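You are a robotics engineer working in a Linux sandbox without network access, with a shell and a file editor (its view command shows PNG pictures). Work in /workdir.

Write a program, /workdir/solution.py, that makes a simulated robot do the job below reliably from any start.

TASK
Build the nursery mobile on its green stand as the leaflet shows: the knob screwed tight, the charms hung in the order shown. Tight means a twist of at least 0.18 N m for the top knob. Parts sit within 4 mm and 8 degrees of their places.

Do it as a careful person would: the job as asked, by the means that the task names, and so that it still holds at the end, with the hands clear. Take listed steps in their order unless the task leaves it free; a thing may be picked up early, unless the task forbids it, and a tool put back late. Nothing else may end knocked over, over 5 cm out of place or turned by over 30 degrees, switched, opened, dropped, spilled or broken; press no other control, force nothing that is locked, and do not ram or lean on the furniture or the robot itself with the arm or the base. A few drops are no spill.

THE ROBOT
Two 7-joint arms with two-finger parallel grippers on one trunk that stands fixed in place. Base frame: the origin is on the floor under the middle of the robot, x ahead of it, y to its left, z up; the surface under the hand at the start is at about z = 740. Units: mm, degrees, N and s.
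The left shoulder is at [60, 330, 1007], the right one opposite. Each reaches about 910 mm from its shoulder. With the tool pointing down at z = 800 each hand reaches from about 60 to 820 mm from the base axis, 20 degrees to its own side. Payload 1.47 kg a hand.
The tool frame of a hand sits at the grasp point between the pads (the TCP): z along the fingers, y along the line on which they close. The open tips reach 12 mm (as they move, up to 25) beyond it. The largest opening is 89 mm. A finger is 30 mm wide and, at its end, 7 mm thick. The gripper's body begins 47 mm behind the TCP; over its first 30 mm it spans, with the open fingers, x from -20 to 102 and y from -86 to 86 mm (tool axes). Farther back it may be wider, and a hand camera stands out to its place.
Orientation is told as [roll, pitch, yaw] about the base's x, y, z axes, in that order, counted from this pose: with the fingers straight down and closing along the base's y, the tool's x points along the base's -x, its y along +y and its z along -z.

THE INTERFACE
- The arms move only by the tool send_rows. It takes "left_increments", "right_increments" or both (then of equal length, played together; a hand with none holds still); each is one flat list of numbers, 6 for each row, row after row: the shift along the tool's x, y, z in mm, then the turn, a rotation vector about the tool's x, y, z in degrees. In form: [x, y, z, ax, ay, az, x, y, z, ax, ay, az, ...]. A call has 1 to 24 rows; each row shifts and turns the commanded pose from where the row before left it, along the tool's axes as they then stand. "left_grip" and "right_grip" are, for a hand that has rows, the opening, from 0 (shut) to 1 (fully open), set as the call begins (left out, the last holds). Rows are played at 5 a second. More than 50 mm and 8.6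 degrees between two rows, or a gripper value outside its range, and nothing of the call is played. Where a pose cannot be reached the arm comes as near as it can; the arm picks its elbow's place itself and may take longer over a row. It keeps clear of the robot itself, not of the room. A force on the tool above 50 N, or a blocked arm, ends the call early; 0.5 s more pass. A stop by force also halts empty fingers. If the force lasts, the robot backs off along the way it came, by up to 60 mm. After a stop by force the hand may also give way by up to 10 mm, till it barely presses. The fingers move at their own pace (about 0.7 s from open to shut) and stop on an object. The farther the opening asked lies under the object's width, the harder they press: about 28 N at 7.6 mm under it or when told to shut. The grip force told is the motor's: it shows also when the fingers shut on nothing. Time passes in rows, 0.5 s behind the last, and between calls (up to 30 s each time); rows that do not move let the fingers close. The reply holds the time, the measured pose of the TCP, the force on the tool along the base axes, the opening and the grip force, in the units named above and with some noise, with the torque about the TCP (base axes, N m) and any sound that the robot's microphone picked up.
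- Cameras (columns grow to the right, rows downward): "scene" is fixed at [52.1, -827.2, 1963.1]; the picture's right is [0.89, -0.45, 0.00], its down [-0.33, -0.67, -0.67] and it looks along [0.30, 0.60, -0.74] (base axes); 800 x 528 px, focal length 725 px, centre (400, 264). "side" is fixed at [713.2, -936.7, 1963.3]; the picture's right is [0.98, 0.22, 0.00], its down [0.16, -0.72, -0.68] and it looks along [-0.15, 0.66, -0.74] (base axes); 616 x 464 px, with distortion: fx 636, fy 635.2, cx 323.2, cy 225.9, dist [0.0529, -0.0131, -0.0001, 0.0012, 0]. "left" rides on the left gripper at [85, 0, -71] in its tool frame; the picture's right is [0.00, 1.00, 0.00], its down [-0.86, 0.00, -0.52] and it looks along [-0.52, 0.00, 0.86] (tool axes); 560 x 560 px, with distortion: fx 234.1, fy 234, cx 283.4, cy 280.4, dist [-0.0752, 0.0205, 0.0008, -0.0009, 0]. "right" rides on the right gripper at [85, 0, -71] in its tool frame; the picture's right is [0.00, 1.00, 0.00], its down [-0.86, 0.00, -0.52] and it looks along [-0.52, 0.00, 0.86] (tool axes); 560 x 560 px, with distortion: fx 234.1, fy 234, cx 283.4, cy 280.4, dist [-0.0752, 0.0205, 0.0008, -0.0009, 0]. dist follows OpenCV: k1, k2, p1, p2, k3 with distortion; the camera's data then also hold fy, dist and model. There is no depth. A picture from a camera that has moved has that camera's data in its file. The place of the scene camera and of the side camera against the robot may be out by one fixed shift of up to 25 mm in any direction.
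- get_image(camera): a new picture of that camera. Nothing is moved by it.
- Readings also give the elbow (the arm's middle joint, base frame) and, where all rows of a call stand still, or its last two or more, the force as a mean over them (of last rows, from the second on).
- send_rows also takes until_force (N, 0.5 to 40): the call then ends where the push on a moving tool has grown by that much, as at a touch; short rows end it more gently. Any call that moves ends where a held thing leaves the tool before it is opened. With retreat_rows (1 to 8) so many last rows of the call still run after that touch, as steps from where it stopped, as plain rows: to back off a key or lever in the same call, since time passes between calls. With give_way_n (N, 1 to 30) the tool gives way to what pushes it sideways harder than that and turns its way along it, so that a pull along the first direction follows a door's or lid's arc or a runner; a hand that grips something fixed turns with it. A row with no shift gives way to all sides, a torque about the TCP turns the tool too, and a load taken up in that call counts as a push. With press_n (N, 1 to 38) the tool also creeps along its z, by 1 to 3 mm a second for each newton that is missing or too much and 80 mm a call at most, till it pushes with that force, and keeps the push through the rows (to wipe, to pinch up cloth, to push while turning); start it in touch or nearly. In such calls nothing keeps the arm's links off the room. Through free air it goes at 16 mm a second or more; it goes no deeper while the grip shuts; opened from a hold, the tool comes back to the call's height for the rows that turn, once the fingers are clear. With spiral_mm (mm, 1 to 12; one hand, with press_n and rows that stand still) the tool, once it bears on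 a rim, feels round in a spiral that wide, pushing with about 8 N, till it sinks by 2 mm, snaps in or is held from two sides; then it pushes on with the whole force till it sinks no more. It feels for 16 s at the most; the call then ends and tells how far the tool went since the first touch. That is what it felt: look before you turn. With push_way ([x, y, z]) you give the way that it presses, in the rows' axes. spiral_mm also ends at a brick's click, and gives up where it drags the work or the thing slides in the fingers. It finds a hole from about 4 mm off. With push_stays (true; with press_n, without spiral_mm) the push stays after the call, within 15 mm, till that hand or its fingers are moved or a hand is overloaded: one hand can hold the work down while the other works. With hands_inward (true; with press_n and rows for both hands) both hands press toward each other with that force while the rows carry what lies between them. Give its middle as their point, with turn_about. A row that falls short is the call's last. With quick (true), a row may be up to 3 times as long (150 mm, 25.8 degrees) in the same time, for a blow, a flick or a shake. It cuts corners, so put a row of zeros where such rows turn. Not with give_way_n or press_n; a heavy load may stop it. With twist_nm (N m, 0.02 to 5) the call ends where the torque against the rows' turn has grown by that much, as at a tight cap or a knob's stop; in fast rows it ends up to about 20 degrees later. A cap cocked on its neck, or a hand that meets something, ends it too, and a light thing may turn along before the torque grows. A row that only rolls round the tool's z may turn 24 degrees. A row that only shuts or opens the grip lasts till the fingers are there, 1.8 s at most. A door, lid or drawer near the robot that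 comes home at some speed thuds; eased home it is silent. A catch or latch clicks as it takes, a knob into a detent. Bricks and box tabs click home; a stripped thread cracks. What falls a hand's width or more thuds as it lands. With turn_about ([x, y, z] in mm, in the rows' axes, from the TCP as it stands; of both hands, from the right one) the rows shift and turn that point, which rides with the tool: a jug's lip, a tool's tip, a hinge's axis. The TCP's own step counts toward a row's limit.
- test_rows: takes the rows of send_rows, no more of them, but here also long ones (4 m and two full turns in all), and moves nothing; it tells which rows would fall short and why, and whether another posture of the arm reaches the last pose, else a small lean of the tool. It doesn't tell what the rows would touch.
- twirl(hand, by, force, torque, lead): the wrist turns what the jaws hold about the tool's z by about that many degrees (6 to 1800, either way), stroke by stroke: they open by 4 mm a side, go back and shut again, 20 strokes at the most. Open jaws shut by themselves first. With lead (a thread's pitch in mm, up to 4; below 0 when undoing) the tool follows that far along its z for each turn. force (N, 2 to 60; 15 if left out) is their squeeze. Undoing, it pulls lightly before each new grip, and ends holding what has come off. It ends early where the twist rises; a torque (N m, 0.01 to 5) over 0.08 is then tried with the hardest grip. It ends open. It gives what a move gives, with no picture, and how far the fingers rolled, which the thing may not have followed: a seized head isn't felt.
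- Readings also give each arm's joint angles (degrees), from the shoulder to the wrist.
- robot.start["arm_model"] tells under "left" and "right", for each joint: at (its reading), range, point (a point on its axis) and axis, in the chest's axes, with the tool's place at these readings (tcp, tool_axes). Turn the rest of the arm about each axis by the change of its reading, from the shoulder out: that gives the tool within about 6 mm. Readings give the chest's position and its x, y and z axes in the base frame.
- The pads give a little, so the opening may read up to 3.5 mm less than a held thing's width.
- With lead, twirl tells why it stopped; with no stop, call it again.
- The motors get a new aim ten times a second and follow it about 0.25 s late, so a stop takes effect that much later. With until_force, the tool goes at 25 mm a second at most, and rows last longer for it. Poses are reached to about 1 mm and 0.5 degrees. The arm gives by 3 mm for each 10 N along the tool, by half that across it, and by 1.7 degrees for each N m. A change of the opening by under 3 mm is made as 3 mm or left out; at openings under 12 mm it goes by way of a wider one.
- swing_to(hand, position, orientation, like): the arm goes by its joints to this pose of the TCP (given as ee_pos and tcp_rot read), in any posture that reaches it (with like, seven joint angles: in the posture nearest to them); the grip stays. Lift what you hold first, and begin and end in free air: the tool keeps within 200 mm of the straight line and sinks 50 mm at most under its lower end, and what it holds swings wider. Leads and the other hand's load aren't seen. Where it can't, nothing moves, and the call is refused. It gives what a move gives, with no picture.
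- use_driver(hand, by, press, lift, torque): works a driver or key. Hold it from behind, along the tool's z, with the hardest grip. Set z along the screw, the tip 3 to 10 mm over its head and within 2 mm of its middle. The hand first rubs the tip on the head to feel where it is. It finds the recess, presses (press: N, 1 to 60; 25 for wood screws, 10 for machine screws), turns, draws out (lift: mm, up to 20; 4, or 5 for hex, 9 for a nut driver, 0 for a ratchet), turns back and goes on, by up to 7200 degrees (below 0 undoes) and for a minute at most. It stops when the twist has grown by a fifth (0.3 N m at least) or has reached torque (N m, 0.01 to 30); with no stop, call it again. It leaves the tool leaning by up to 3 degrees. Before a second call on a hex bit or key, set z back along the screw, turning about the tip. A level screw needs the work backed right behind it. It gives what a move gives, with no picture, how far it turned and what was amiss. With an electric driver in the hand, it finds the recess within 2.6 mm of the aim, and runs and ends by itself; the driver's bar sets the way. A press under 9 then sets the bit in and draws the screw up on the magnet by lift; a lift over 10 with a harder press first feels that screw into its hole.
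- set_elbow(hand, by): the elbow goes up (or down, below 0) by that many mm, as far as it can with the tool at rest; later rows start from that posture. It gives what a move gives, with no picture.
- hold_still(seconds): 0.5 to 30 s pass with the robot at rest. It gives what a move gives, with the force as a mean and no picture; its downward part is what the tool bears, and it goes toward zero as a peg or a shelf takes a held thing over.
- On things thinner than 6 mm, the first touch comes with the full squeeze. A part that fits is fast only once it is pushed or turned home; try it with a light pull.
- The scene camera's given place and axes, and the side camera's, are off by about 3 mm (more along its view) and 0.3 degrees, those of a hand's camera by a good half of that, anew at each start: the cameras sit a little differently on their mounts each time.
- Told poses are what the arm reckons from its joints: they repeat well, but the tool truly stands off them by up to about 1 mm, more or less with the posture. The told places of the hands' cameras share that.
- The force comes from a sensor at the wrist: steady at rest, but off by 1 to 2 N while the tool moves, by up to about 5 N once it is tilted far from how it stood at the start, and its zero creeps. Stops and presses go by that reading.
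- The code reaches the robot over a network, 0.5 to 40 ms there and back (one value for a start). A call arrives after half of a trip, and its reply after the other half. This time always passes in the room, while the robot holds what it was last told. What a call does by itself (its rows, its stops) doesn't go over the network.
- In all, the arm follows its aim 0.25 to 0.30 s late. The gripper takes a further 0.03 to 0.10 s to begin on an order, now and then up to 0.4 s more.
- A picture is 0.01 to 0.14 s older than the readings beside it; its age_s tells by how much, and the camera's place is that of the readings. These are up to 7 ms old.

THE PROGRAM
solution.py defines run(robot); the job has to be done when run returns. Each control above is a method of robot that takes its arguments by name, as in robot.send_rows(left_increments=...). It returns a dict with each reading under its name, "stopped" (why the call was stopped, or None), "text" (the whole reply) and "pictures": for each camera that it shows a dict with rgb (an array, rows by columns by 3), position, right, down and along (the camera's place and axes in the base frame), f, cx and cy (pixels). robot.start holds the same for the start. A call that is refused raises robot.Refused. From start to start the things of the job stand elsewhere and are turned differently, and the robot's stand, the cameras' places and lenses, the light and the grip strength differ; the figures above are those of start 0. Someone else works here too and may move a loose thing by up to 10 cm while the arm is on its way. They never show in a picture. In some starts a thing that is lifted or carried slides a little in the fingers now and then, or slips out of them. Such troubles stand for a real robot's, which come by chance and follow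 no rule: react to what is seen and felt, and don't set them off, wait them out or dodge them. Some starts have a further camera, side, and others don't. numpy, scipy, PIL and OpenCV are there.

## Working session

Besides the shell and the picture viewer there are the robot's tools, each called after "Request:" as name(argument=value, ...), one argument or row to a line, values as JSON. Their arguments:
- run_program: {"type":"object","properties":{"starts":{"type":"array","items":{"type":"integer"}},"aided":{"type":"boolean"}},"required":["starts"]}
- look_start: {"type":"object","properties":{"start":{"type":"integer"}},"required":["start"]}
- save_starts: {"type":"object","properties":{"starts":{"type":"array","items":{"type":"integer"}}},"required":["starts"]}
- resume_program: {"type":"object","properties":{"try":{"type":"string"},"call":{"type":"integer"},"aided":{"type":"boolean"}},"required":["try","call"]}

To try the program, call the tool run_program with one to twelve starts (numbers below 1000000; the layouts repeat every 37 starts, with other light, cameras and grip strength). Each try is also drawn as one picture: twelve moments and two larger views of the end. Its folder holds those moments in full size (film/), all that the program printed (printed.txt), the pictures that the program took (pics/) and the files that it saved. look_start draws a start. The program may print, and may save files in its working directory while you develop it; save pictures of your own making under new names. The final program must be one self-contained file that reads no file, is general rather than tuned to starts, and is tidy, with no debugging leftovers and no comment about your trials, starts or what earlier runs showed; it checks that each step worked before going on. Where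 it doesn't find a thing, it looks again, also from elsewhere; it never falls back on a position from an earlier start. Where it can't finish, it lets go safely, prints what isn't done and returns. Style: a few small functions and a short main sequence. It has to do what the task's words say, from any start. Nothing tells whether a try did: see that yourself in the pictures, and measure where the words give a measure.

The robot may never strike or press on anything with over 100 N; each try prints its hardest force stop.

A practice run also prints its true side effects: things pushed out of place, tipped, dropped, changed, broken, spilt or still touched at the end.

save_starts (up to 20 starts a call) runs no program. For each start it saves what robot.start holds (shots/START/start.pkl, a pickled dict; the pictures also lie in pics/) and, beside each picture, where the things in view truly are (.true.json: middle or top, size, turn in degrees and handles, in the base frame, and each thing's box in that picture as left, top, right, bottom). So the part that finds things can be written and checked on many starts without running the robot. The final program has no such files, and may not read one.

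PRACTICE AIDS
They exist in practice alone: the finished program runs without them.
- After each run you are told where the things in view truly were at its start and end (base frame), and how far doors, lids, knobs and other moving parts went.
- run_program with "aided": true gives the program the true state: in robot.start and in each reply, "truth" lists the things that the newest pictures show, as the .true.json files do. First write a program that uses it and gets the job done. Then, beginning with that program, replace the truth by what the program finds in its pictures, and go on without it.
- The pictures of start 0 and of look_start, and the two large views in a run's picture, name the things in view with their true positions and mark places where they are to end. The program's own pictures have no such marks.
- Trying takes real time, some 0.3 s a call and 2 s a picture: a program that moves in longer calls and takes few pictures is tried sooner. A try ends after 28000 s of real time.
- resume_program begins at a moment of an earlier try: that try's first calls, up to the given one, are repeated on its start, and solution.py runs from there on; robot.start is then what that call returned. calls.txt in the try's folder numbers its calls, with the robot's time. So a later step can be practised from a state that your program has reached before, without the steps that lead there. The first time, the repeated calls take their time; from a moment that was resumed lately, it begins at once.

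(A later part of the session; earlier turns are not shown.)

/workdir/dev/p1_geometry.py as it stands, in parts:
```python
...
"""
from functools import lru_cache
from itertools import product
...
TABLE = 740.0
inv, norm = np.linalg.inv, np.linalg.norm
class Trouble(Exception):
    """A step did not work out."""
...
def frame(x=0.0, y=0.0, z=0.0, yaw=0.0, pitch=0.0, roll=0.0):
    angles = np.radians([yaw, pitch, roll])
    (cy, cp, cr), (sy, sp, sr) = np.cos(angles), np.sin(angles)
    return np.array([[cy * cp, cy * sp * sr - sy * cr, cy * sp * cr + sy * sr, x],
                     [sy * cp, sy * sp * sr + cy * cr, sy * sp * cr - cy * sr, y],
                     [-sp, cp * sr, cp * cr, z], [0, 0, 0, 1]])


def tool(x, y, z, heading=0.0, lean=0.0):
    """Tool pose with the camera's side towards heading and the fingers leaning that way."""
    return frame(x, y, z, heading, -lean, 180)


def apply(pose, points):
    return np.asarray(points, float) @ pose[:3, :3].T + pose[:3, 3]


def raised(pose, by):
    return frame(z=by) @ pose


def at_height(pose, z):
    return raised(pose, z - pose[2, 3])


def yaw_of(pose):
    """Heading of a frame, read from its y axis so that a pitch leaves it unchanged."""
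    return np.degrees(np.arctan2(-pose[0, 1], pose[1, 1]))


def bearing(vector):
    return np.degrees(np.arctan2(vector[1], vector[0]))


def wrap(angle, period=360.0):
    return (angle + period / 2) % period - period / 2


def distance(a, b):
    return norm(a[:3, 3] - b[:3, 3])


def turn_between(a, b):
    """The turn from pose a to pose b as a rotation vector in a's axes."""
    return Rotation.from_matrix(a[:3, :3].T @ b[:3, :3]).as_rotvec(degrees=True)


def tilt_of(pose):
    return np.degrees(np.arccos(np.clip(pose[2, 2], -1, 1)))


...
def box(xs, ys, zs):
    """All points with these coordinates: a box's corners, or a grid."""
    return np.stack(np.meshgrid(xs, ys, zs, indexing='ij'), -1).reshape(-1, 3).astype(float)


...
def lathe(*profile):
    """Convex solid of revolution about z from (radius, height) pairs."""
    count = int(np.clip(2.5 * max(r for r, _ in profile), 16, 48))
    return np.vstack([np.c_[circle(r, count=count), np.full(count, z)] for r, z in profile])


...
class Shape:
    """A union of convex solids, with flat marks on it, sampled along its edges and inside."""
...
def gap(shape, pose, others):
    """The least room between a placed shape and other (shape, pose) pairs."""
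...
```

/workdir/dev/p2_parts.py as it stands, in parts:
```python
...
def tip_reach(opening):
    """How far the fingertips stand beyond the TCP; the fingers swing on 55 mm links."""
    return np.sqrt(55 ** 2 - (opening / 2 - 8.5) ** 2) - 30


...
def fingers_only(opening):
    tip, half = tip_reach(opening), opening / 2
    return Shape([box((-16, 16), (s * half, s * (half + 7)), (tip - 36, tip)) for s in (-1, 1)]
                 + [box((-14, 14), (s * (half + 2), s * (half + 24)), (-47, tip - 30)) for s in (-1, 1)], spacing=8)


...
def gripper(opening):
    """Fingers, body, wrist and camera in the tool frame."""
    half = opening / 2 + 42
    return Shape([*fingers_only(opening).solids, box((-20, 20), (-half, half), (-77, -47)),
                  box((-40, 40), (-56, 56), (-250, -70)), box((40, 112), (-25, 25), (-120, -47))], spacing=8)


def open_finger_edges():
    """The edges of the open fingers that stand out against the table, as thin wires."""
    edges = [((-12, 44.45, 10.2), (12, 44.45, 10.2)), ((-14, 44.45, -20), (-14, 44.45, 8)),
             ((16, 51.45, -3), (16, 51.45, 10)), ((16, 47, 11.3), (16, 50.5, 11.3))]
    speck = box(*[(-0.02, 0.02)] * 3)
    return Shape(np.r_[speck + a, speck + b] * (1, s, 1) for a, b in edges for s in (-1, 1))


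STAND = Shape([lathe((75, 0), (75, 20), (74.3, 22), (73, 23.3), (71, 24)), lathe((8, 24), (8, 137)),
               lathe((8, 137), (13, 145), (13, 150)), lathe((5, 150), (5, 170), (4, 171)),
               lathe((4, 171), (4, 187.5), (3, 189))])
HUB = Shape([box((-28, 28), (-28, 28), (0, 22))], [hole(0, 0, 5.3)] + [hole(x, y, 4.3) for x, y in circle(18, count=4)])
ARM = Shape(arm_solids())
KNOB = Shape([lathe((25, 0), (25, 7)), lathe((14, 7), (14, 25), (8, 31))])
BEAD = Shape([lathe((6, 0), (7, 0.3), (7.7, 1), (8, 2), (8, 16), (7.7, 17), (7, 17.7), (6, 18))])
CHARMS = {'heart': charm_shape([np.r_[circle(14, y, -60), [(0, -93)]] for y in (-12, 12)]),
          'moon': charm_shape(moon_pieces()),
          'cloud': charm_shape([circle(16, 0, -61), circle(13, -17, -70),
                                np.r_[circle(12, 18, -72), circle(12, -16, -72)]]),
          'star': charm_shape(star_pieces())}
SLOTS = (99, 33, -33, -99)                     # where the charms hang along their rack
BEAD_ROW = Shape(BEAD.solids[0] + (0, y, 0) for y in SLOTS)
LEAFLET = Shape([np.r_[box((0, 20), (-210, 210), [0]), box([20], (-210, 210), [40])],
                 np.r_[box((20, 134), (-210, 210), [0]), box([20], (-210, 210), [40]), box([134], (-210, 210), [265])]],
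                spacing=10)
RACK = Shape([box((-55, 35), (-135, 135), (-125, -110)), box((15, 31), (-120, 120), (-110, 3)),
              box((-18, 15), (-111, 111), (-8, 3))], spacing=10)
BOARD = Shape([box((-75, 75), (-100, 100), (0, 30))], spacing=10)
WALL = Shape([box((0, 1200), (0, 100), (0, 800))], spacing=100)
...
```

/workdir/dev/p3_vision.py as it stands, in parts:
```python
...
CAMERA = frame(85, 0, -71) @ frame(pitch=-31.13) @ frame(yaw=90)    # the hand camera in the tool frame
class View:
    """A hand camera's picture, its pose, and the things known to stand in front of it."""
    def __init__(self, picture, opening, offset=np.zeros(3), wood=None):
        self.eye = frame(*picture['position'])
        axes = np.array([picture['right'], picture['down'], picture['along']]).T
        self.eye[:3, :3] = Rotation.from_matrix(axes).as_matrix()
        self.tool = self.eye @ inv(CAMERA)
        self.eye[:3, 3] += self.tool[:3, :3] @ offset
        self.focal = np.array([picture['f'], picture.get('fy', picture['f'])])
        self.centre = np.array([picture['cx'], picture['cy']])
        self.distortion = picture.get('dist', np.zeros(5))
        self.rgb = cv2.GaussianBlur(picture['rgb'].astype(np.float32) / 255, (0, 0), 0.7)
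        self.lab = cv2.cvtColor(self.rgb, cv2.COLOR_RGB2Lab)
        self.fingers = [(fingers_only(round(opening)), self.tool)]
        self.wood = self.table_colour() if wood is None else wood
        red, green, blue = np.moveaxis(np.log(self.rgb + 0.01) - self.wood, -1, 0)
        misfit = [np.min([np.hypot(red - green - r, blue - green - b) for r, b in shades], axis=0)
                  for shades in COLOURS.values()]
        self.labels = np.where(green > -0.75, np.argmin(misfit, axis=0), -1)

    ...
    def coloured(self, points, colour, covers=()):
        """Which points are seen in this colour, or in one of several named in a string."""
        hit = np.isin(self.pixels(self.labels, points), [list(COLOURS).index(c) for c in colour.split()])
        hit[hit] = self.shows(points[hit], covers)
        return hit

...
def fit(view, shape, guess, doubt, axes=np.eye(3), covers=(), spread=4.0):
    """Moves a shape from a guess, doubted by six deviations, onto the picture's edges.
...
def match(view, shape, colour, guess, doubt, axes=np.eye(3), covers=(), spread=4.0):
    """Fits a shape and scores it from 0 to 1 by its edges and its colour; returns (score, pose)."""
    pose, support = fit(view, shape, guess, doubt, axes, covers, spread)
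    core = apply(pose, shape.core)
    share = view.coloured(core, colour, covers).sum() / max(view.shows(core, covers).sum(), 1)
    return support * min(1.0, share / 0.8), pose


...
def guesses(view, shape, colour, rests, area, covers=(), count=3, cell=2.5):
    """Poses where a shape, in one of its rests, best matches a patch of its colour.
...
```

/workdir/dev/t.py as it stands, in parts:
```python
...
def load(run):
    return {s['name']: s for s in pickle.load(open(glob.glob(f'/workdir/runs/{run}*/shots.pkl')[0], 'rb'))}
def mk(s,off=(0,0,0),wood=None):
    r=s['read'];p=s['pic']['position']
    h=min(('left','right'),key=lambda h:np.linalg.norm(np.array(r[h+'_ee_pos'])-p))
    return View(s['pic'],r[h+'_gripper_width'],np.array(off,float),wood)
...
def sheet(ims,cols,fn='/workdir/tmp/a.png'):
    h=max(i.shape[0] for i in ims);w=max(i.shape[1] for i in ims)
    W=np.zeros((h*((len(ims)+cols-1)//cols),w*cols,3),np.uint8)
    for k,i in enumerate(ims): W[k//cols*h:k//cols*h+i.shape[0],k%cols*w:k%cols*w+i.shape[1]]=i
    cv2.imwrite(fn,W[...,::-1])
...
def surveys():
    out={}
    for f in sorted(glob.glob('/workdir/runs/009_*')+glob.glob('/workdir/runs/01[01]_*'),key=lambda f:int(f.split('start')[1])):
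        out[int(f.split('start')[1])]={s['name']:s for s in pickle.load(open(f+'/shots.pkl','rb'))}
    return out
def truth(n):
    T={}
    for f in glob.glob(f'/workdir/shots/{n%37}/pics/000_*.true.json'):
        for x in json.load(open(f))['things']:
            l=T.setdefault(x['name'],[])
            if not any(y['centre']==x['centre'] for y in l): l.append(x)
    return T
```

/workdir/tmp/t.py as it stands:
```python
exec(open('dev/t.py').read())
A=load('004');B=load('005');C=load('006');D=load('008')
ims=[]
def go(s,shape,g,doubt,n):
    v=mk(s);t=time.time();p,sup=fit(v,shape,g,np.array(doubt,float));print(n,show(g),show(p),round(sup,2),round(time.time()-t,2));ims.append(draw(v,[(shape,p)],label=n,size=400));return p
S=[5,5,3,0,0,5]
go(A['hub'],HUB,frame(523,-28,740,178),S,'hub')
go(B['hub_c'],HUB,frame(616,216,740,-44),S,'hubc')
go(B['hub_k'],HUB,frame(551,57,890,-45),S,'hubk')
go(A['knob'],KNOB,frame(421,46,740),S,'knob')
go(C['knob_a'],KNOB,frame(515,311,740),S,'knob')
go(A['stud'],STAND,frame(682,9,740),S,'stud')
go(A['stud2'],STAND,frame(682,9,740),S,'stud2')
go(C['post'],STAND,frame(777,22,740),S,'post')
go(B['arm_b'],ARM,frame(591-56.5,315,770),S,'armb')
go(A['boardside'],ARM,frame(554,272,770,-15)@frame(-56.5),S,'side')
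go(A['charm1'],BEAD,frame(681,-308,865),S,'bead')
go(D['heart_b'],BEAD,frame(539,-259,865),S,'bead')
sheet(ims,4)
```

```bash
cd /workdir; cat > dev/p4_hands.py <<'EOF'


# ---------------------------------------------------------------- the hands

CLEAR = 965.0       # the height at which fingers and loads pass over the work


def excess(value, easy, limit):
    """A cost that is 0 up to the easy value and 1 at the limit."""
    return max(0.0, (value - easy) / (limit - easy)) ** 2


def heading_of(pose):
    return yaw_of(pose) + 180


def lean_of(pose):
    return 180 - tilt_of(pose)


def rows_between(start, goal, pace):
    """The rows of a straight move with an even turn."""
    turn = turn_between(start, goal)
    count = int(max(distance(start, goal) / pace, norm(turn) / 8)) + 1
    shift = apply(inv(start), goal[:3, 3]) / count
    return [np.r_[Rotation.from_rotvec(-turn * k / count, degrees=True).apply(shift), turn / count]
            for k in range(count)]


class Hand:
    """One arm with its gripper and its camera; load is the part it holds, at held in the tool frame."""

    def __init__(self, robot, side):
        self.robot, self.side, self.sign = robot, side, 1 if side == 'left' else -1
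        self.shoulder = np.add(robot.start['chest position'], (60, 330 * self.sign, 0))
        self.offset, self.wood, self.load, self.held = np.zeros(3), None, None, None
        self.note(robot.start)

    def note(self, reply):
        position, angles = reply[f'{self.side}_ee_pos'], reply[f'{self.side}_tcp_rot']
        self.pose = frame(*position, *angles[::-1]) @ np.diag([-1.0, 1, -1, 1])
        self.opening, self.stopped = reply[f'{self.side}_gripper_width'], reply.get('stopped')

    def azimuth(self, pose):
        return bearing(pose[:3, 3] - self.shoulder)

    def twist(self, pose):
        """About where the last joint stands at a pose."""
        return wrap(heading_of(pose) - self.azimuth(pose))

    def effort(self, pose):
        """0 for an easy pose; 1 near the end of the arm's reach or of the wrist's travel."""
        wrist = pose[:3, 3] - 247 * pose[:3, 2] - self.shoulder
        along = wrist @ pose[:3, 2]
        stretch = np.hypot(along, np.sqrt(wrist @ wrist - along ** 2) - 76)
        return excess(stretch, 600, 638) + excess(-stretch, -280, -220) + excess(abs(self.twist(pose)), 130, 160)

    def send(self, rows, **options):
        self.note(self.robot.send_rows(**{f'{self.side}_increments': np.ravel(rows).tolist()}, **options))

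    def grip(self, opening):
        self.send(np.zeros(6), **{f'{self.side}_grip': min(opening / 89, 1.0)})

    def move(self, *goals, pace=40.0, **options):
        """Goes straight through the goals; tells whether it got there without a stop."""
        rows = [row for a, b in zip((self.pose, *goals), goals) for row in rows_between(a, b, pace)]
        for k in range(0, len(rows), 24):
            self.send(rows[k:k + 24], **options)
            if self.stopped:
                return False
        return True

    def settle(self, goal, within=0.4):
        """Takes out what is left of the way to a near goal."""
        for _ in range(4):
            if distance(self.pose, goal) < within and norm(turn_between(self.pose, goal)) < within:
                return
            self.move(goal, pace=20)
        if distance(self.pose, goal) > within + 2:
            raise Trouble(f'the {self.side} hand cannot reach its place')

    def feel(self, goal, force=6.0, within=1.0):
        """Goes gently to a goal that should be free."""
        if not self.move(goal, pace=10, until_force=force):
            raise Trouble(f'the {self.side} hand met something on its way')
        self.settle(goal, within)

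    def above(self, pose):
        """The pose raised until the fingers and the load pass over the work."""
        lowest = apply(pose, fingers_only(8).skin)[:, 2].min()
        if self.load:
            lowest = min(lowest, apply(pose @ self.held, self.load.shape.skin)[:, 2].min())
        return raised(pose, CLEAR - lowest)

    def travel(self, goal):
        """Rises clear of the work and goes to a pose up there, the way round that the wrist allows."""
        if self.above(self.pose)[2, 3] > self.pose[2, 3] + 3:
            self.move(self.above(self.pose), pace=25)
        middle = (self.pose + goal) / 2
        heading = self.azimuth(middle) + (self.twist(self.pose) + self.twist(goal)) / 2
        self.move(tool(*middle[:3, 3], heading, (lean_of(self.pose) + lean_of(goal)) / 2), goal)
        self.settle(goal, within=4)

    def swing(self, goal):
        """Goes by the joints to a pose ahead of the shoulder, with the elbow up."""
        turn = Rotation.from_matrix(goal[:3, :3] * (-1, 1, -1)).as_euler('xyz', degrees=True)
        like = [-self.sign * self.azimuth(goal), -10, 0, 125, 0, 45, self.twist(goal)]
        self.note(self.robot.swing_to(hand=self.side, position=goal[:3, 3].tolist(), orientation=turn.tolist(),
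                                      like=[float(angle) for angle in like]))

    def picture(self):
        return self.robot.get_image(camera=self.side)['pictures'][self.side]

    def look(self):
        view = View(self.picture(), self.opening, self.offset, self.wood)
        if self.load:
            view.near.append((self.load.shape, view.tool @ self.held))
        return view

    def calibrate(self):
        """Takes the camera's true place from the open fingers and its colour cast from the table."""
        view = View(self.picture(), self.opening)
        view.near, self.wood = [], view.wood
        pose, support = fit(view, open_finger_edges(), view.tool, [3, 3, 3, 0, 0, 0], view.tool[:3, :3], spread=7)
        if support > 0.6:
            self.offset = -apply(inv(view.tool), pose[:3, 3])
        return support > 0.6

    def look_at(self, pose, point):
        """Looks from above, with the tool turned as in pose, at a point beside the fingers."""
        pose = self.above(pose)
        eye = pose @ CAMERA
        rays = [eye[:3, :3] @ (side, -0.12, 1) for side in (-0.35, 0.35)]
        shifts = [point - eye[:3, 3] - ray * (point[2] - eye[2, 3]) / ray[2] for ray in rays]
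        self.travel(min((frame(*shift) @ pose for shift in shifts),
                        key=lambda p: self.effort(p) + abs(p[1, 3]) / 2000))
        return self.look()
EOF
sed -i 's/self\.fingers/self.near/g' dev/p3_vision.py
cat > dev/p5_bench.py <<'EOF'


# ---------------------------------------------------------------- the bench

Grip = namedtuple('Grip', 'width x floor headings leans')    # floor: the height of the pads' lowest corner
ROUND, SQUARE = range(0, 360, 30), range(0, 360, 90)
FLAT, LOOSE = np.array([8, 8, 0, 0, 0, 8]), np.array([4, 4, 1.5, 3, 3, 5])    # doubts about a pose
SURE = 0.62                                                   # the score from which a match is believed


def turned(height, yaws):
    return [frame(z=height, yaw=yaw) for yaw in yaws]


class Thing:
    """Something on the table: how it looks, how it may rest, how it is gripped and where it is."""

    def __init__(self, name, shape, colour='', rests=(), grip=None):
        self.name, self.shape, self.colour, self.rests, self.grip = name, shape, colour, rests, grip
        self.pose, self.mounted = None, False

    def grasp(self, heading, lean):
        """The tool's pose on the part, in the part's frame."""
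        corner = frame(self.grip.x, 0, self.grip.floor, heading) @ tool(lean / 5 - 15, 0, 0, 0, lean)
        return corner @ frame(15, 0, -tip_reach(self.grip.width))

    def middle(self):
        return apply(self.pose, self.shape.solids[0].mean(0))

    def doubt(self):
        """How far a fit may move it; the turn of a round thing cannot be seen."""
        return (LOOSE if self.mounted else FLAT) * (1, 1, 1, 1, 1, self.shape in (HUB, ARM))


class Bench:
    """The two hands and what is known of the things on the table."""

    def __init__(self, robot):
        self.left, self.right = self.hands = Hand(robot, 'left'), Hand(robot, 'right')
        self.stand = Thing('stand', STAND, 'green wood', turned(TABLE, [0]), Grip(26, 0, 128, ROUND, (0, 15, 30, 45)))
        self.hub = Thing('hub', HUB, 'white', turned(TABLE, range(0, 90, 10)), Grip(56, 0, 5, SQUARE, (0, 15, 30)))
        self.knob = Thing('knob', KNOB, 'white', turned(TABLE, [0]), Grip(28, 0, 9.5, ROUND, (0, 15, 30)))
        self.arms = [Thing('arm', ARM, 'green', turned(770, range(-60, 61, 6)), Grip(12, 41.5, -6, [0], (0, 10, 20, 30)))
                     for _ in range(4)]
        self.charms = [Thing(name, shape, name, grip=Grip(16, 0, 4.5, [0], (15, 25, 35, 45)))
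                       for name, shape in CHARMS.items()]
        self.leaflet = Thing('leaflet', LEAFLET, 'white', turned(TABLE, range(-20, 21, 4)))
        self.rack, self.board, self.wall = Thing('rack', RACK), Thing('board', BOARD), Thing('wall', WALL)
        self.things = [self.stand, self.hub, self.knob, *self.arms, *self.charms,
                       self.leaflet, self.rack, self.board, self.wall]
        self.area = None

    def around(self, *left_out):
        """The (shape, pose) pairs of all other things whose place is known."""
        return [(t.shape, t.pose) for t in self.things if t.pose is not None and t not in left_out]

    def park(self, hand):
        rest = tool(280, 420 * hand.sign, 1100)
        if distance(hand.pose, rest) > 30:
            hand.travel(rest)

    def make_way(self, hand):
        self.park(self.right if hand is self.left else self.left)

    def wake(self):
        """Brings both hands over the table, elbows up, and calibrates their cameras."""
        for hand in self.hands if self.left.pose[1, 3] < 150 else self.hands[::-1]:
            hand.grip(89)
            hand.swing(tool(510, 330 * hand.sign, 1090, 0, 15))
        for hand in self.hands:
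            for y in (330, 250, 400):
                hand.travel(tool(620, y * hand.sign, 1090, 0, 50))
                if hand.calibrate():
                    break

    def survey(self):
        """Pictures of the whole table, each part of it from two sides."""
        views = []
        for hand, ys in ((self.right, [-330]), (self.left, [380, 70])):
            for y, (x, lean) in product(ys, ((620, 50), (510, 15))):
                hand.travel(tool(x, y, 1090, 0, lean))
                views.append(hand.look())
            self.park(hand)
        return views

    def find(self, views, thing, count=2, cell=2.5, area=None):
        """The matches of a thing in these views that are apart from each other, the best first."""
        covers = self.around(thing, self.rack, self.board)
        found = []
        for view in views:
            for guess in guesses(view, thing.shape, thing.colour.replace(' wood', ''), thing.rests,
                                 area or self.area, covers, count, cell):
                score, pose = match(view, thing.shape, thing.colour, guess, [4 * cell, 4 * cell, 0, 0, 0, 10],
                                    covers=covers, spread=1.6 * cell)
                core = apply(pose, thing.shape.core)
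                found.append((score * np.any([v.coloured(core, thing.colour, covers) for v in views], 0).mean(), pose))
        apart = []
        for score, pose in sorted(found, key=lambda m: -m[0]):
            if all(norm(apply(pose, thing.shape.core.mean(0)) - apply(p, thing.shape.core.mean(0))) > 30 for _, p in apart):
                apart.append((score, pose))
        return apart

    def place(self, views, thing, least=SURE, **search):
        found = self.find(views, thing, **search)
        if not found or found[0][0] < least:
            raise Trouble(f'the {thing.name} is not to be seen')
        thing.pose = found[0][1]

    def find_table(self, views):
        """The table's front edge, the wall at its left end, and the leaflet."""
        xs, ys = np.arange(250.0, 900, 5), np.arange(-600.0, 900, 5)
        wood = np.any([v.coloured(box(xs, ys, [TABLE]), 'wood') for v in views], 0).reshape(len(xs), -1)
        front, left = xs[wood.sum(1) > 0.4 * wood.sum(1).max()][0], ys[wood.sum(0) > 20][-1]
        self.area, self.wall.pose = (front, 900, -600, left), frame(0, left, TABLE)
        self.place(views, self.leaflet, 0.3, count=1, cell=5, area=(650, 950, 0, left))

    def find_arms(self, views):
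        """The arms on their board, which lies under them."""
        loose = [arm for arm in self.arms if not arm.mounted]
        for arm in loose:
            arm.pose = None
        found = [pose for score, pose in self.find(views, loose[0], count=6) if score > SURE]
        if len(found) < len(loose):
            raise Trouble('an arm is not to be seen')
        for arm, pose in zip(loose, found):
            arm.pose = pose
        middle = np.mean([arm.pose @ frame(56.5) for arm in loose], 0)
        self.board.pose = frame(*middle[:2, 3], TABLE, yaw_of(middle))

    def find_charms(self, views):
        """The rack by its row of beads, and each charm's slot by its colour."""
        row = Thing('row of charms', BEAD_ROW, ' '.join(CHARMS), turned(865, range(-45, 46, 3)))
        self.place(views, row)
        self.rack.pose = row.pose
        for charm in self.charms:
            charm.pose = max((row.pose @ frame(y=y) for y in SLOTS),
                             key=lambda p: sum(v.coloured(apply(p, BEAD.core), charm.colour).sum() for v in views))

    def take_stock(self):
        views = self.survey()
        for thing in self.things:
            thing.pose = None
        self.find_table(views)
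        self.place(views, self.stand)
        self.find_charms(views)
        self.find_arms(views)
        self.place(views, self.knob)
        self.place(views, self.hub)

    def refit(self, view, thing, spread=5.0):
        """Refines a thing's pose from a view; tells whether it was seen where it should be."""
        shape = BEAD if thing in self.charms and not thing.mounted else thing.shape
        score, pose = match(view, shape, thing.colour, thing.pose, thing.doubt(),
                            covers=self.around(thing, self.board), spread=spread)
        if score > SURE:
            thing.pose = pose
        return score > SURE

    def sight(self, view, thing):
        """Tells whether a thing is where it was; if not, looks for it, also from elsewhere."""
        if self.refit(view, thing):
            return True
        raise Trouble(f'the {thing.name} is not where it was')
EOF
cat > dev/p6_plan.py <<'EOF'


# ---------------------------------------------------------------- planning

HOOKS = {'heart': 180, 'moon': 90, 'cloud': 0, 'star': -90}    # clockwise from above, as on the leaflet
SOCKET, HOOK = frame(18, 0, 22), frame(102, 0, 8)              # an arm on the hub, a charm on an arm
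HUB_SEAT, KNOB_SEAT = frame(z=150), frame(z=180)               # on the stand
KNOB_START = frame(z=188)
MOBILE = Shape([lathe((138, 85), (138, 215))], spacing=10)     # the room that the finished mobile takes
HARD = 4.0                                                     # a plan that costs more is not tried


def level(pose):
    return frame(*pose[:3, 3], yaw_of(pose))


def cheapest(options, further):
    """The least (cost, option), where the slow further cost is worked out only as needed."""
    least, best = np.inf, None
    for cost, option in sorted(options, key=lambda o: o[0]):
        if cost >= min(least, 3 * HARD):
            break
        cost += further(option)
        if cost < least:
            least, best = cost, option
    return least, best


def ways(bench, part, goals, rise=True):
    """(cost, (hand, grasp, goal)) for each way to bring a part to one of the goals, by reach alone."""
    hang = min(part.shape.skin[:, 2].min(), part.grip.floor)

    def effort(hand, place, grasp):
        return max(hand.effort(p @ grasp) for p in (place, at_height(place, CLEAR - hang) if rise else raised(place, 70)))

    for hand, heading, lean in product(bench.hands, part.grip.headings, part.grip.leans):
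        grasp = part.grasp(heading, lean)
        first = effort(hand, part.pose, grasp) + (lean / 60) ** 2 + (hand.twist(part.pose @ grasp) / 400) ** 2
        for goal in goals if first < 3 * HARD else ():
            yield first + effort(hand, goal, grasp) + (hand.twist(goal @ grasp) / 400) ** 2, (hand, grasp, goal)


def crowding(pose, opening, others):
    """The cost of coming down to a tool pose between other things."""
    return excess(-min(gap(gripper(opening), raised(pose, z), others) for z in (10, 50, 100, 160)), -11, -3)


def plan(bench, part, goals):
    """The best (hand, grasp, goal) to bring a part to one of the goals."""
    others, opening = bench.around(part), part.grip.width + 22
    crowded = {}

    def further(way):
        key = way[1].tobytes()
        if key not in crowded:
            crowded[key] = crowding(part.pose @ way[1], opening, others)
        return crowded[key]

    cost, way = cheapest(ways(bench, part, goals, rise=part is not bench.stand), further)
    if cost > HARD:
        raise Trouble(f'no hand can get at the {part.name}')
    return way


def sockets(hub):
    return [level(hub @ frame(yaw=yaw) @ SOCKET) for yaw in SQUARE]


def hook(arm, charm):
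    """Where a charm hangs on an arm; all the charms face one way."""
    return level(arm @ HOOK) @ frame(yaw=-HOOKS[charm.name])


def outside(place, charm, by):
    """A charm's place moved out of its fork."""
    return place @ frame(yaw=HOOKS[charm.name]) @ frame(by) @ frame(yaw=-HOOKS[charm.name])


def site_cost(bench, site):
    """How hard it is to build the mobile with its stand at this pose."""
    def least(part, goal):
        return min((cost for cost, _ in ways(bench, part, [goal])), default=HARD)

    def room(shape, *things):
        return gap(shape, site, [(thing.shape, thing.pose) for thing in things])

    cost = (excess(-site[0, 3] + bench.area[0], -85, -70) + excess(-room(MOBILE, bench.wall), -70, -30)
            + excess(-room(MOBILE, bench.leaflet), -55, -25) + excess(-room(MOBILE, bench.rack), -65, -35)
            + excess(-distance(site, bench.knob.pose), -175, -145) + excess(-distance(site, bench.hub.pose), -125, -110)
            + min(hand.effort(site @ frame(z=260) @ tool(0, 0, 0)) for hand in bench.hands))
    if distance(site, bench.stand.pose) > 1:
        cost += excess(-room(STAND, bench.board), -25, -10)
    if cost < HARD:
        cost += sum(least(bench.arms[0], socket) for socket in sockets(site @ HUB_SEAT)) / 2
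        for charm in bench.charms:
            cost += least(charm, outside(hook(site @ HUB_SEAT @ frame(yaw=HOOKS[charm.name]) @ SOCKET, charm), charm, 35))
    return cost


def choose_site(bench):
    """Where the stand should be, turned as the mobile will face: where it is, if that will do."""
    def site(x, y):
        return frame(x, y, TABLE, bench.left.azimuth(frame(x, y)) + 47)

    here = site(*bench.stand.pose[:2, 3])
    others = [site(x, y) for x in range(int(bench.area[0]) + 85, 780, 20) for y in range(-160, 400, 20)]
    options = [(0, here)] + [(1 + distance(here, other) / 250, other) for other in others]
    return cheapest(options, lambda option: site_cost(bench, option))[1]
EOF
sed -i 's/^from functools import lru_cache/from collections import namedtuple\nfrom functools import lru_cache/' dev/p1_geometry.py
sed -i 's/^BOARD = .*/BOARD = Shape([box((-75, 75), (-100, 100), (0, 22))], spacing=10)/' dev/p2_parts.py
sed -i 's/p\[1-3\]_/p[1-6]_/' dev/t.py
cat > tmp/site.py <<'EOF'
exec(open('/workdir/dev/t.py').read())
LF=pickle.load(open('tmp/leaflets.pkl','rb'))
S=surveys(); OFF=pickle.load(open('tmp/off.pkl','rb'))
class R: pass
import os
out={}
for n,sh in S.items():
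    t0=time.time()
    r=R(); r.start=pickle.load(open(f'shots/{n}/start.pkl','rb'))
    b=Bench(r)
    w=mk(sh['M']).wood
    V=[mk(sh[k],OFF[n][k=='R'],None if k=='R' else w) for k in ('L','M','R','leaf')]
    b.survey=lambda:V
    try: b.take_stock()
    except Trouble as e: print(n,e); continue
    T=truth(n)
    err=[norm(t.pose[:2,3]-T[k][0]['centre'][:2]) for t,k in ((b.stand,'mobile stand'),(b.hub,'mobile hub'),(b.knob,'top knob'),(b.board,'parts board'))]
    out[n]=([t.pose for t in b.things],b.area)
    if max(err)>4: print(n,np.round(err))
pickle.dump(out,open('tmp/stock.pkl','wb'))
EOF
time python3 tmp/site.py
```

```text
Traceback (most recent call last):
  File "/workdir/tmp/site.py", line 17, in <module>
    err=[norm(t.pose[:2,3]-T[k][0]['centre'][:2]) for t,k in ((b.stand,'mobile stand'),(b.hub,'mobile hub'),(b.knob,'top knob'),(b.board,'parts board'))]
                           ~^^^
KeyError: 'parts board'

real	1m26.647s
user	2m21.578s
sys	0m2.906s
```

```bash
cd /workdir; mv tmp/site.py tmp/stock.py; sed -i "s/(b.board,'parts board'))\]/(b.board,'parts board')) if k in T]/" tmp/stock.py; export OMP_NUM_THREADS=1 OPENBLAS_NUM_THREADS=1; time python3 tmp/stock.py
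cat > tmp/pl.py <<'EOF'
exec(open('/workdir/dev/t.py').read())
ST=pickle.load(open('tmp/stock.pkl','rb'))
class R: pass
ims=[]
for n,(poses,area) in ST.items():
    t0=time.time()
    r=R(); r.start=pickle.load(open(f'shots/{n}/start.pkl','rb'))
    b=Bench(r); b.area=area
    for t,p in zip(b.things,poses): t.pose=p
    here=frame(*b.stand.pose[:3,3],b.left.azimuth(b.stand.pose)+47)
    s=choose_site(b)
    im=np.full((260,180,3),255,np.uint8)
    def px(p): return np.c_[(p[:,0]-280)/4.0,(620-p[:,1])/4.0].astype(np.int32)
    def dr(shape,pose,c):
        for so in shape.solids: cv2.polylines(im,[cv2.convexHull(px(apply(pose,so)))],True,c)
    for t in b.things: dr(t.shape,t.pose,(0,0,0))
    cv2.line(im,(int((area[0]-280)/4),0),(int((area[0]-280)/4),260),(150,150,150))
    dr(STAND,s,(255,0,0))
    for so in sockets(s@HUB_SEAT): dr(ARM,so,(255,0,0))
    cv2.putText(im,'%d %.1f>%.1f'%(n,site_cost(b,here),site_cost(b,s)),(2,255),0,0.45,(0,0,255),1); ims.append(im)
    print(n,'%.0f mm %.1fs'%(distance(s,here),time.time()-t0),end='; ')
sheet(ims,9)
EOF
python3 tmp/pl.py
```

```text
14 [5. 1. 5.]
24 [4. 1. 0.]
27 [5. 3. 1. 2.]
29 [2. 4. 3.]
32 [4. 3. 4.]
0 0 mm 0.0s; 1 79 mm 0.6s; 2 300 mm 0.7s; 3 250 mm 0.8s; 4 312 mm 0.8s; 5 28 mm 0.7s; 6 0 mm 0.1s; 7 104 mm 0.9s; 8 96 mm 0.9s; 9 0 mm 0.3s; 10 179 mm 0.4s; 11 0 mm 0.5s; 12 0 mm 0.1s; 13 158 mm 0.5s; 14 188 mm 0.3s; 15 74 mm 0.7s; 16 110 mm 0.7s; 17 91 mm 0.7s; 18 229 mm 0.6s; 19 0 mm 0.0s; 20 0 mm 0.9s; 21 91 mm 0.6s; 22 0 mm 0.3s; 23 0 mm 0.0s; 24 0 mm 0.6s; 25 209 mm 0.6s; 26 167 mm 0.6s; 27 0 mm 0.0s; 28 107 mm 0.4s; 29 149 mm 0.6s; 30 147 mm 0.6s; 31 0 mm 0.4s; 32 64 mm 0.4s; 33 94 mm 0.5s; 34 0 mm 0.4s; 36 218 mm 1.0s; 
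real	4m55.297s
user	4m47.727s
sys	0m5.969s
```

View /workdir/tmp/a.png

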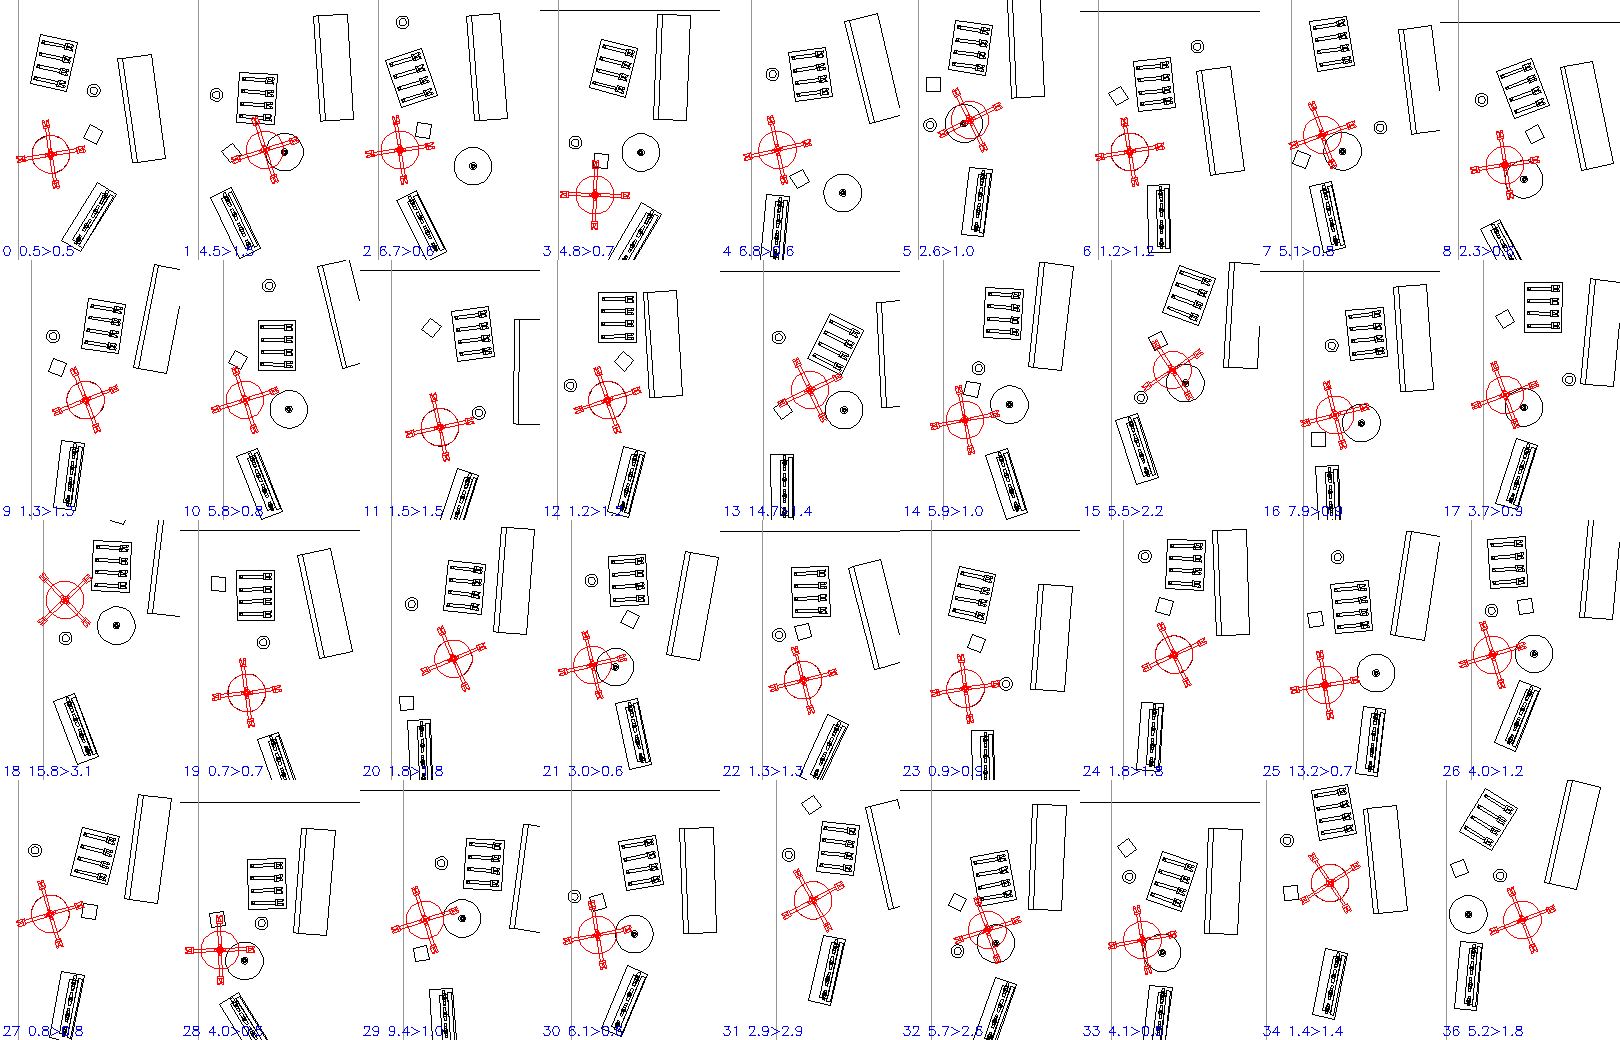

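```bash
cd /workdir; sed -i 's|options = \[(0, here)\] + \[(1 + distance|options = [(0, here)] + [(1.5 + distance|' dev/p6_plan.py
cat > dev/p7_steps.py <<'EOF'


# ---------------------------------------------------------------- handling

def check_load(hand):
    """Measures how the part sits in the fingers; raises if it has slipped out."""
    part = hand.load
    if hand.opening < part.grip.width - 5:
        hand.load = None
        raise Trouble(f'the {part.name} is not in the fingers')
    view = hand.look()
    view.near.pop()
    pose, support = fit(view, part.shape, view.tool @ hand.held, [3, 0.4, 3, 1, 4, part.shape in (HUB, ARM)],
                        view.tool[:3, :3], spread=7)
    if support > 0.5:
        hand.held = inv(view.tool) @ pose


def fetch(bench, part, goals):
    """Grips a part so that it can go to one of the goals; returns the hand and that goal."""
    for _ in range(4):
        hand, grasp, goal = plan(bench, part, goals)
        bench.make_way(hand)
        hand.grip(part.grip.width + 22)
        if not bench.sight(hand.look_at(part.pose @ grasp, part.middle()), part):
            continue
        hand.travel(hand.above(part.pose @ grasp))
        hand.feel(raised(part.pose @ grasp, 65))
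        if bench.sight(hand.look(), part):
            break
    else:
        raise Trouble(f'the {part.name} does not stay in its place')
    hand.settle(raised(part.pose @ grasp, 45), 1.0)
    hand.feel(part.pose @ grasp, within=0.5)
    hand.grip(0)
    if abs(hand.opening - part.grip.width) > 4:
        raise Trouble(f'the fingers did not close on the {part.name}')
    hand.load, hand.held = part, inv(hand.pose) @ part.pose
    hand.held[1, 3] = 0
    part.pose = None
    return hand, goal


def lower(hand, goal):
    """Lowers the load to a pose until it bears; returns how far above that pose it stands."""
    hand.move(raised(goal, -2.5) @ inv(hand.held), pace=2, until_force=3.5)
    return (hand.pose @ hand.held)[2, 3] - goal[2, 3]


def seat(hand, goal, over):
    """Sets the load, from over mm higher, into its seat, feeling for the hole if it bears on a rim."""
    hand.feel(raised(goal, over + 12) @ inv(hand.held))
    check_load(hand)
    hand.settle(raised(goal, over + 3) @ inv(hand.held), 0.3)
    if lower(hand, goal) > 4:
        hand.send(np.zeros((5, 6)), press_n=7, spiral_mm=3, push_way=(-hand.pose[2, :3]).tolist())
        if (hand.pose @ hand.held)[2, 3] - goal[2, 3] > 4:
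            raise Trouble(f'the {hand.load.name} does not go into its seat')


def release(hand, mounted=True):
    part, hand.load = hand.load, None
    part.pose, part.mounted = hand.pose @ hand.held, mounted
    hand.grip(part.grip.width + 18)
    hand.move(raised(hand.pose, 40), pace=10)


def confirm(bench, hand, part):
    if not bench.refit(hand.look_at(hand.pose, part.middle()), part):
        raise Trouble(f'the {part.name} is not in its place')


# ---------------------------------------------------------------- the steps

def set_stand(bench):
    """Step 1: the stand, moved only if the mobile cannot be built where it is."""
    stand, site = bench.stand, choose_site(bench)
    if distance(site, stand.pose) > 1:
        start = stand.pose
        hand, goal = fetch(bench, stand, [frame(*site[:3, 3], yaw_of(start))])
        passed = [goal + share * (start - goal) for share in np.linspace(0, 1, 12)]
        lift = 12 if min(gap(STAND, pose, bench.around()) for pose in passed) > 10 else 55
        hand.move(raised(hand.pose, lift + 5), pace=8)
        hand.move(raised(goal, lift) @ inv(hand.held), pace=20)
        check_load(hand)
        hand.move(raised(goal, -8) @ inv(hand.held), pace=3, until_force=9)
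        release(hand, mounted=False)
        stand.pose = frame(*stand.pose[:2, 3], TABLE)
        confirm(bench, hand, stand)
    stand.pose = frame(*stand.pose[:3, 3], yaw_of(site))


def fit_hub(bench):
    """Step 2: the hub onto the post."""
    hub, stand = bench.hub, bench.stand
    hand, goal = fetch(bench, hub, [stand.pose @ HUB_SEAT @ frame(yaw=yaw) for yaw in SQUARE])
    bench.sight(hand.look_at(goal @ inv(hand.held), goal[:3, 3] - (0, 0, 40)), stand)
    goal = frame(*(stand.pose @ HUB_SEAT)[:3, 3], yaw_of(goal))
    hand.travel(hand.above(goal @ inv(hand.held)))
    seat(hand, goal, 39)
    release(hand)
    hub.pose = stand.pose @ HUB_SEAT
    confirm(bench, hand, hub)


def fit_arm(bench):
    """Step 3: the loose arm nearest to the post into the free socket farthest from the board."""
    hub = bench.hub
    arm = min((a for a in bench.arms if not a.mounted), key=lambda a: distance(a.pose @ frame(41.5), hub.pose))
    free = [k for k, socket in enumerate(sockets(hub.pose)) if arm_in(bench, socket) is None]
    k = max(free, key=lambda k: distance(sockets(hub.pose)[k], bench.board.pose))
    hand, goal = fetch(bench, arm, [sockets(hub.pose)[k]])
    bench.sight(hand.look_at(goal @ inv(hand.held), hub.middle()), hub)
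    goal = sockets(hub.pose)[k]
    hand.travel(hand.above(goal @ inv(hand.held)))
    seat(hand, goal, 18)
    release(hand)
    confirm(bench, hand, arm)


def arm_in(bench, socket):
    return next((arm for arm in bench.arms if arm.mounted and distance(arm.pose @ HOOK, socket @ HOOK) < 60), None)


def start_knob(bench):
    """Step 4: the knob onto the stud, turned until its thread holds."""
    knob, stand = bench.knob, bench.stand
    hand, goal = fetch(bench, knob, [stand.pose @ KNOB_START @ frame(yaw=yaw) for yaw in ROUND])
    bench.sight(hand.look_at(goal @ inv(hand.held), bench.hub.middle()), bench.hub)
    goal = frame(*bench.hub.pose[:2, 3], goal[2, 3], yaw_of(goal) + 70 - hand.twist(goal @ inv(hand.held)))
    hand.travel(hand.above(goal @ inv(hand.held)))
    seat(hand, goal, 3)
    start = hand.pose @ hand.held
    hand.move(*(start @ frame(z=-0.5 - turn / 240, yaw=-turn) @ inv(hand.held) for turn in range(7, 141, 7)))
    if hand.move(raised(hand.pose, 4), pace=0.5, until_force=3.5):
        raise Trouble('the thread of the knob has not caught')
    release(hand)
    confirm(bench, hand, knob)


def tighten_knob(bench):
    knob = bench.knob
    hand = min(bench.hands, key=lambda h: h.effort(knob.pose @ frame(z=70) @ tool(0, 0, 0, h.azimuth(knob.pose) - yaw_of(knob.pose))))
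    bench.make_way(hand)
    hand.grip(knob.grip.width + 22)
    upright = frame(*knob.pose[:3, 3], hand.azimuth(knob.pose)) @ knob.grasp(0, 0)
    hand.travel(hand.above(upright))
    bench.sight(hand.look(), knob)
    hand.feel(frame(*knob.pose[:3, 3], hand.azimuth(knob.pose)) @ knob.grasp(0, 0), within=0.4)
    for _ in range(6):
        hand.note(hand.robot.twirl(hand=hand.side, by=720, torque=0.26, lead=1.5))
        if hand.stopped:
            break
    tight = 'torque asked' in (hand.stopped or '')
    hand.grip(knob.grip.width + 22)
    hand.move(raised(hand.pose, 40), pace=10)
    knob.pose = bench.hub.pose @ frame(z=30)
    confirm(bench, hand, knob)
    if not tight:
        raise Trouble('the knob is not tight')


def hang_charm(bench, charm):
    """Step 5: a charm out of its rack and into the fork of its arm."""
    arm = arm_in(bench, bench.hub.pose @ frame(yaw=HOOKS[charm.name]) @ SOCKET)
    hand, goal = fetch(bench, charm, [outside(hook(arm.pose, charm), charm, 35)])
    lifted = raised(hand.pose @ hand.held, 7)
    hand.feel(lifted @ inv(hand.held))
    hand.feel(lifted @ frame(-34) @ inv(hand.held))
    bench.sight(hand.look_at(goal @ inv(hand.held), apply(arm.pose, (70, 0, 8))), arm)
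    goal = hook(arm.pose, charm)
    before = outside(goal, charm, 35 if HOOKS[charm.name] % 180 == 0 else 55)
    hand.travel(hand.above(before @ inv(hand.held)))
    hand.feel(raised(before, 9) @ inv(hand.held))
    check_load(hand)
    hand.feel(raised(outside(goal, charm, 28), 8) @ inv(hand.held), within=0.5)
    hand.feel(raised(goal, 8) @ inv(hand.held), force=3.5, within=0.6)
    lower(hand, goal)
    release(hand)
    confirm(bench, hand, charm)


def run(robot):
    bench = Bench(robot)
    bench.wake()
    bench.take_stock()
    set_stand(bench)
    fit_hub(bench)
    for _ in bench.arms:
        fit_arm(bench)
    start_knob(bench)
    tighten_knob(bench)
    for charm in bench.charms:
        hang_charm(bench, charm)
    for hand in bench.hands:
        bench.park(hand)
EOF
cat > dev/dbg.py <<'EOF'


# ================= development logging (not part of the final program)
import pickle as _pk, traceback as _tb, time as _tm, sys as _sys
np.set_printoptions(suppress=True, precision=1, linewidth=200)
_L = open('log.txt', 'w'); _shots = []; _S = dict(t=0, n=0, truth={}, bench=None, calls=0)
def _log(*a): print('%6.1f c%d' % (_S['t'], _S['calls']), *a, file=_L, flush=True)
def _show(p): return np.r_[p[:3, 3], Rotation.from_matrix(p[:3, :3]).as_euler('xyz', degrees=True)[::-1]]
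class _Robot:
    def __init__(s, r): s.r = r; s.start = r.start; s.Refused = r.Refused; s.truth(r.start)
    def truth(s, rep):
        t = rep.get('truth')
        if isinstance(t, dict): t = t.get('things', t)
        if t: _S['truth'] = t
    def __getattr__(s, name):
        def call(**k):
            rep = getattr(s.r, name)(**k); _S['calls'] += 1
            _S['t'] = rep.get('time_s', _S['t']); s.truth(rep)
            if name == 'get_image':
                b = _S['bench']; h = b.left if k['camera'] == 'left' else b.right
                _shots.append(dict(pic=rep['pictures'][k['camera']], opening=h.opening, offset=h.offset, wood=h.wood, truth=rep.get('truth'), side=h.side,
                                   things=[(t.name, None if t.pose is None else t.pose.copy(), t.mounted) for t in b.things], load=h.load and h.load.name, held=None if h.held is None else h.held.copy()))
                return rep
            side = k.get('hand') or ('left' if 'left_increments' in k else 'right')
            opts = {a: v for a, v in k.items() if not a.endswith('increments')}
            if rep.get('stopped') or name != 'send_rows' or 'press_n' in k or VERBOSE:
                _log('   ', name, side, opts if name != 'swing_to' else '', np.array(rep[side + '_ee_pos']), 'F', rep[side + '_contact_force'], 'w', rep[side + '_gripper_width'], 'J', np.round(rep[side + '_joint angles']).astype(int), (rep.get('stopped') or '')[:90],
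                     *[l for l in rep['text'].split('\n') if 'first touch' in l])
            if 'short' in rep['text']: _log('    SHORT', side, np.array(rep[side + '_ee_pos']), np.round(rep[side + '_joint angles']).astype(int), [l[:160] for l in rep['text'].split('\n') if 'short' in l])
            if 'sound' in rep['text'] or 'heard' in rep['text']: _log('    SOUND', [l[:160] for l in rep['text'].split('\n') if 'sound' in l or 'heard' in l])
            return rep
        return call
VERBOSE = False
def _wrap(owner, name, after):
    f = owner[name] if isinstance(owner, dict) else getattr(owner, name)
    def g(*a, **k):
        before = after(a, k, None, None)
        r = f(*a, **k); after(a, k, r, before or True); return r
    if isinstance(owner, dict): owner[name] = g
    else: setattr(owner, name, g)
def _a_fit(a, k, r, b):
    if b is not None: _S['fit'] = r
def _a_match(a, k, r, b):
    if b is not None: _S['match'] = r
def _a_refit(a, k, r, b):
    if b is None: return [a[2].pose.copy()]
    _log('  refit #%d' % (len(_shots) - 1), a[2].name, r, 'score %.2f sup %.2f' % (_S['match'][0], _S['fit'][1]), _show(_S['match'][1]), 'd', _show(inv(b[0]) @ _S['match'][1]))
def _a_load(a, k, r, b):
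    if b is None: return [a[0].held.copy()]
    _log('  load #%d' % (len(_shots) - 1), a[0].load.name, 'w', a[0].opening, 'sup %.2f' % _S['fit'][1], 'd', _show(inv(b[0]) @ a[0].held))
def _a_plan(a, k, r, b):
    if b is not None: _log(' plan', a[1].name, _show(a[1].pose)[:4], r[0].side, 'lean %.0f twist %.0f -> %.0f' % (lean_of(a[1].pose @ r[1]), r[0].twist(a[1].pose @ r[1]), r[0].twist(r[2] @ r[1])))
def _a_lower(a, k, r, b):
    if b is not None: _log('  lower %.1f' % r)
def _a_init(a, k, r, b): _S['bench'] = a[0]
def _a_cal(a, k, r, b):
    if b is not None: _log('  calibrate', a[0].side, a[0].offset, '%.2f' % _S['fit'][1])
def _a_trouble(a, k, r, b):
    if b is not None: _log('TROUBLE', a[1:], [f.name for f in _tb.extract_stack()[:-2] if f.name not in ('g', 'run', '<module>')][-4:])
_g = globals()
for _o, _n, _f in ((_g, 'fit', _a_fit), (_g, 'match', _a_match), (Bench, 'refit', _a_refit), (_g, 'check_load', _a_load), (_g, 'plan', _a_plan), (_g, 'lower', _a_lower),
                   (Bench, '__init__', _a_init), (Hand, 'calibrate', _a_cal), (Trouble, '__init__', _a_trouble)): _wrap(_o, _n, _f)
_run = run
def run(robot):
    t0 = _tm.process_time()
    try:
        _run(_Robot(robot)); _log('END')
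    except Exception:
        _log('EXC', _tb.format_exc()[-700:]); print(_tb.format_exc()[-150:])
    finally:
        _log('cpu %.0f s, %d pictures' % (_tm.process_time() - t0, len(_shots)))
        for s in _shots: s['pic'] = dict(s['pic'], rgb=cv2.imencode('.jpg', s['pic']['rgb'], [cv2.IMWRITE_JPEG_QUALITY, 98, cv2.IMWRITE_JPEG_SAMPLING_FACTOR, cv2.IMWRITE_JPEG_SAMPLING_FACTOR_444])[1])
        _pk.dump(_shots, open('shots.pkl', 'wb'))
EOF
cat > mk.sh <<'EOF'
#!/bin/sh
cd /workdir
cat dev/p[1-9]_*.py > solution.py
[ "$1" = final ] || cat dev/dbg.py >> solution.py
python3 -m py_compile solution.py && wc -l solution.py
EOF
chmod +x mk.sh; ./mk.sh; df -h /workdir | tail -1
```

```text
1078 solution.py
/dev/vda        252G  2.2G   79G   3% /
```

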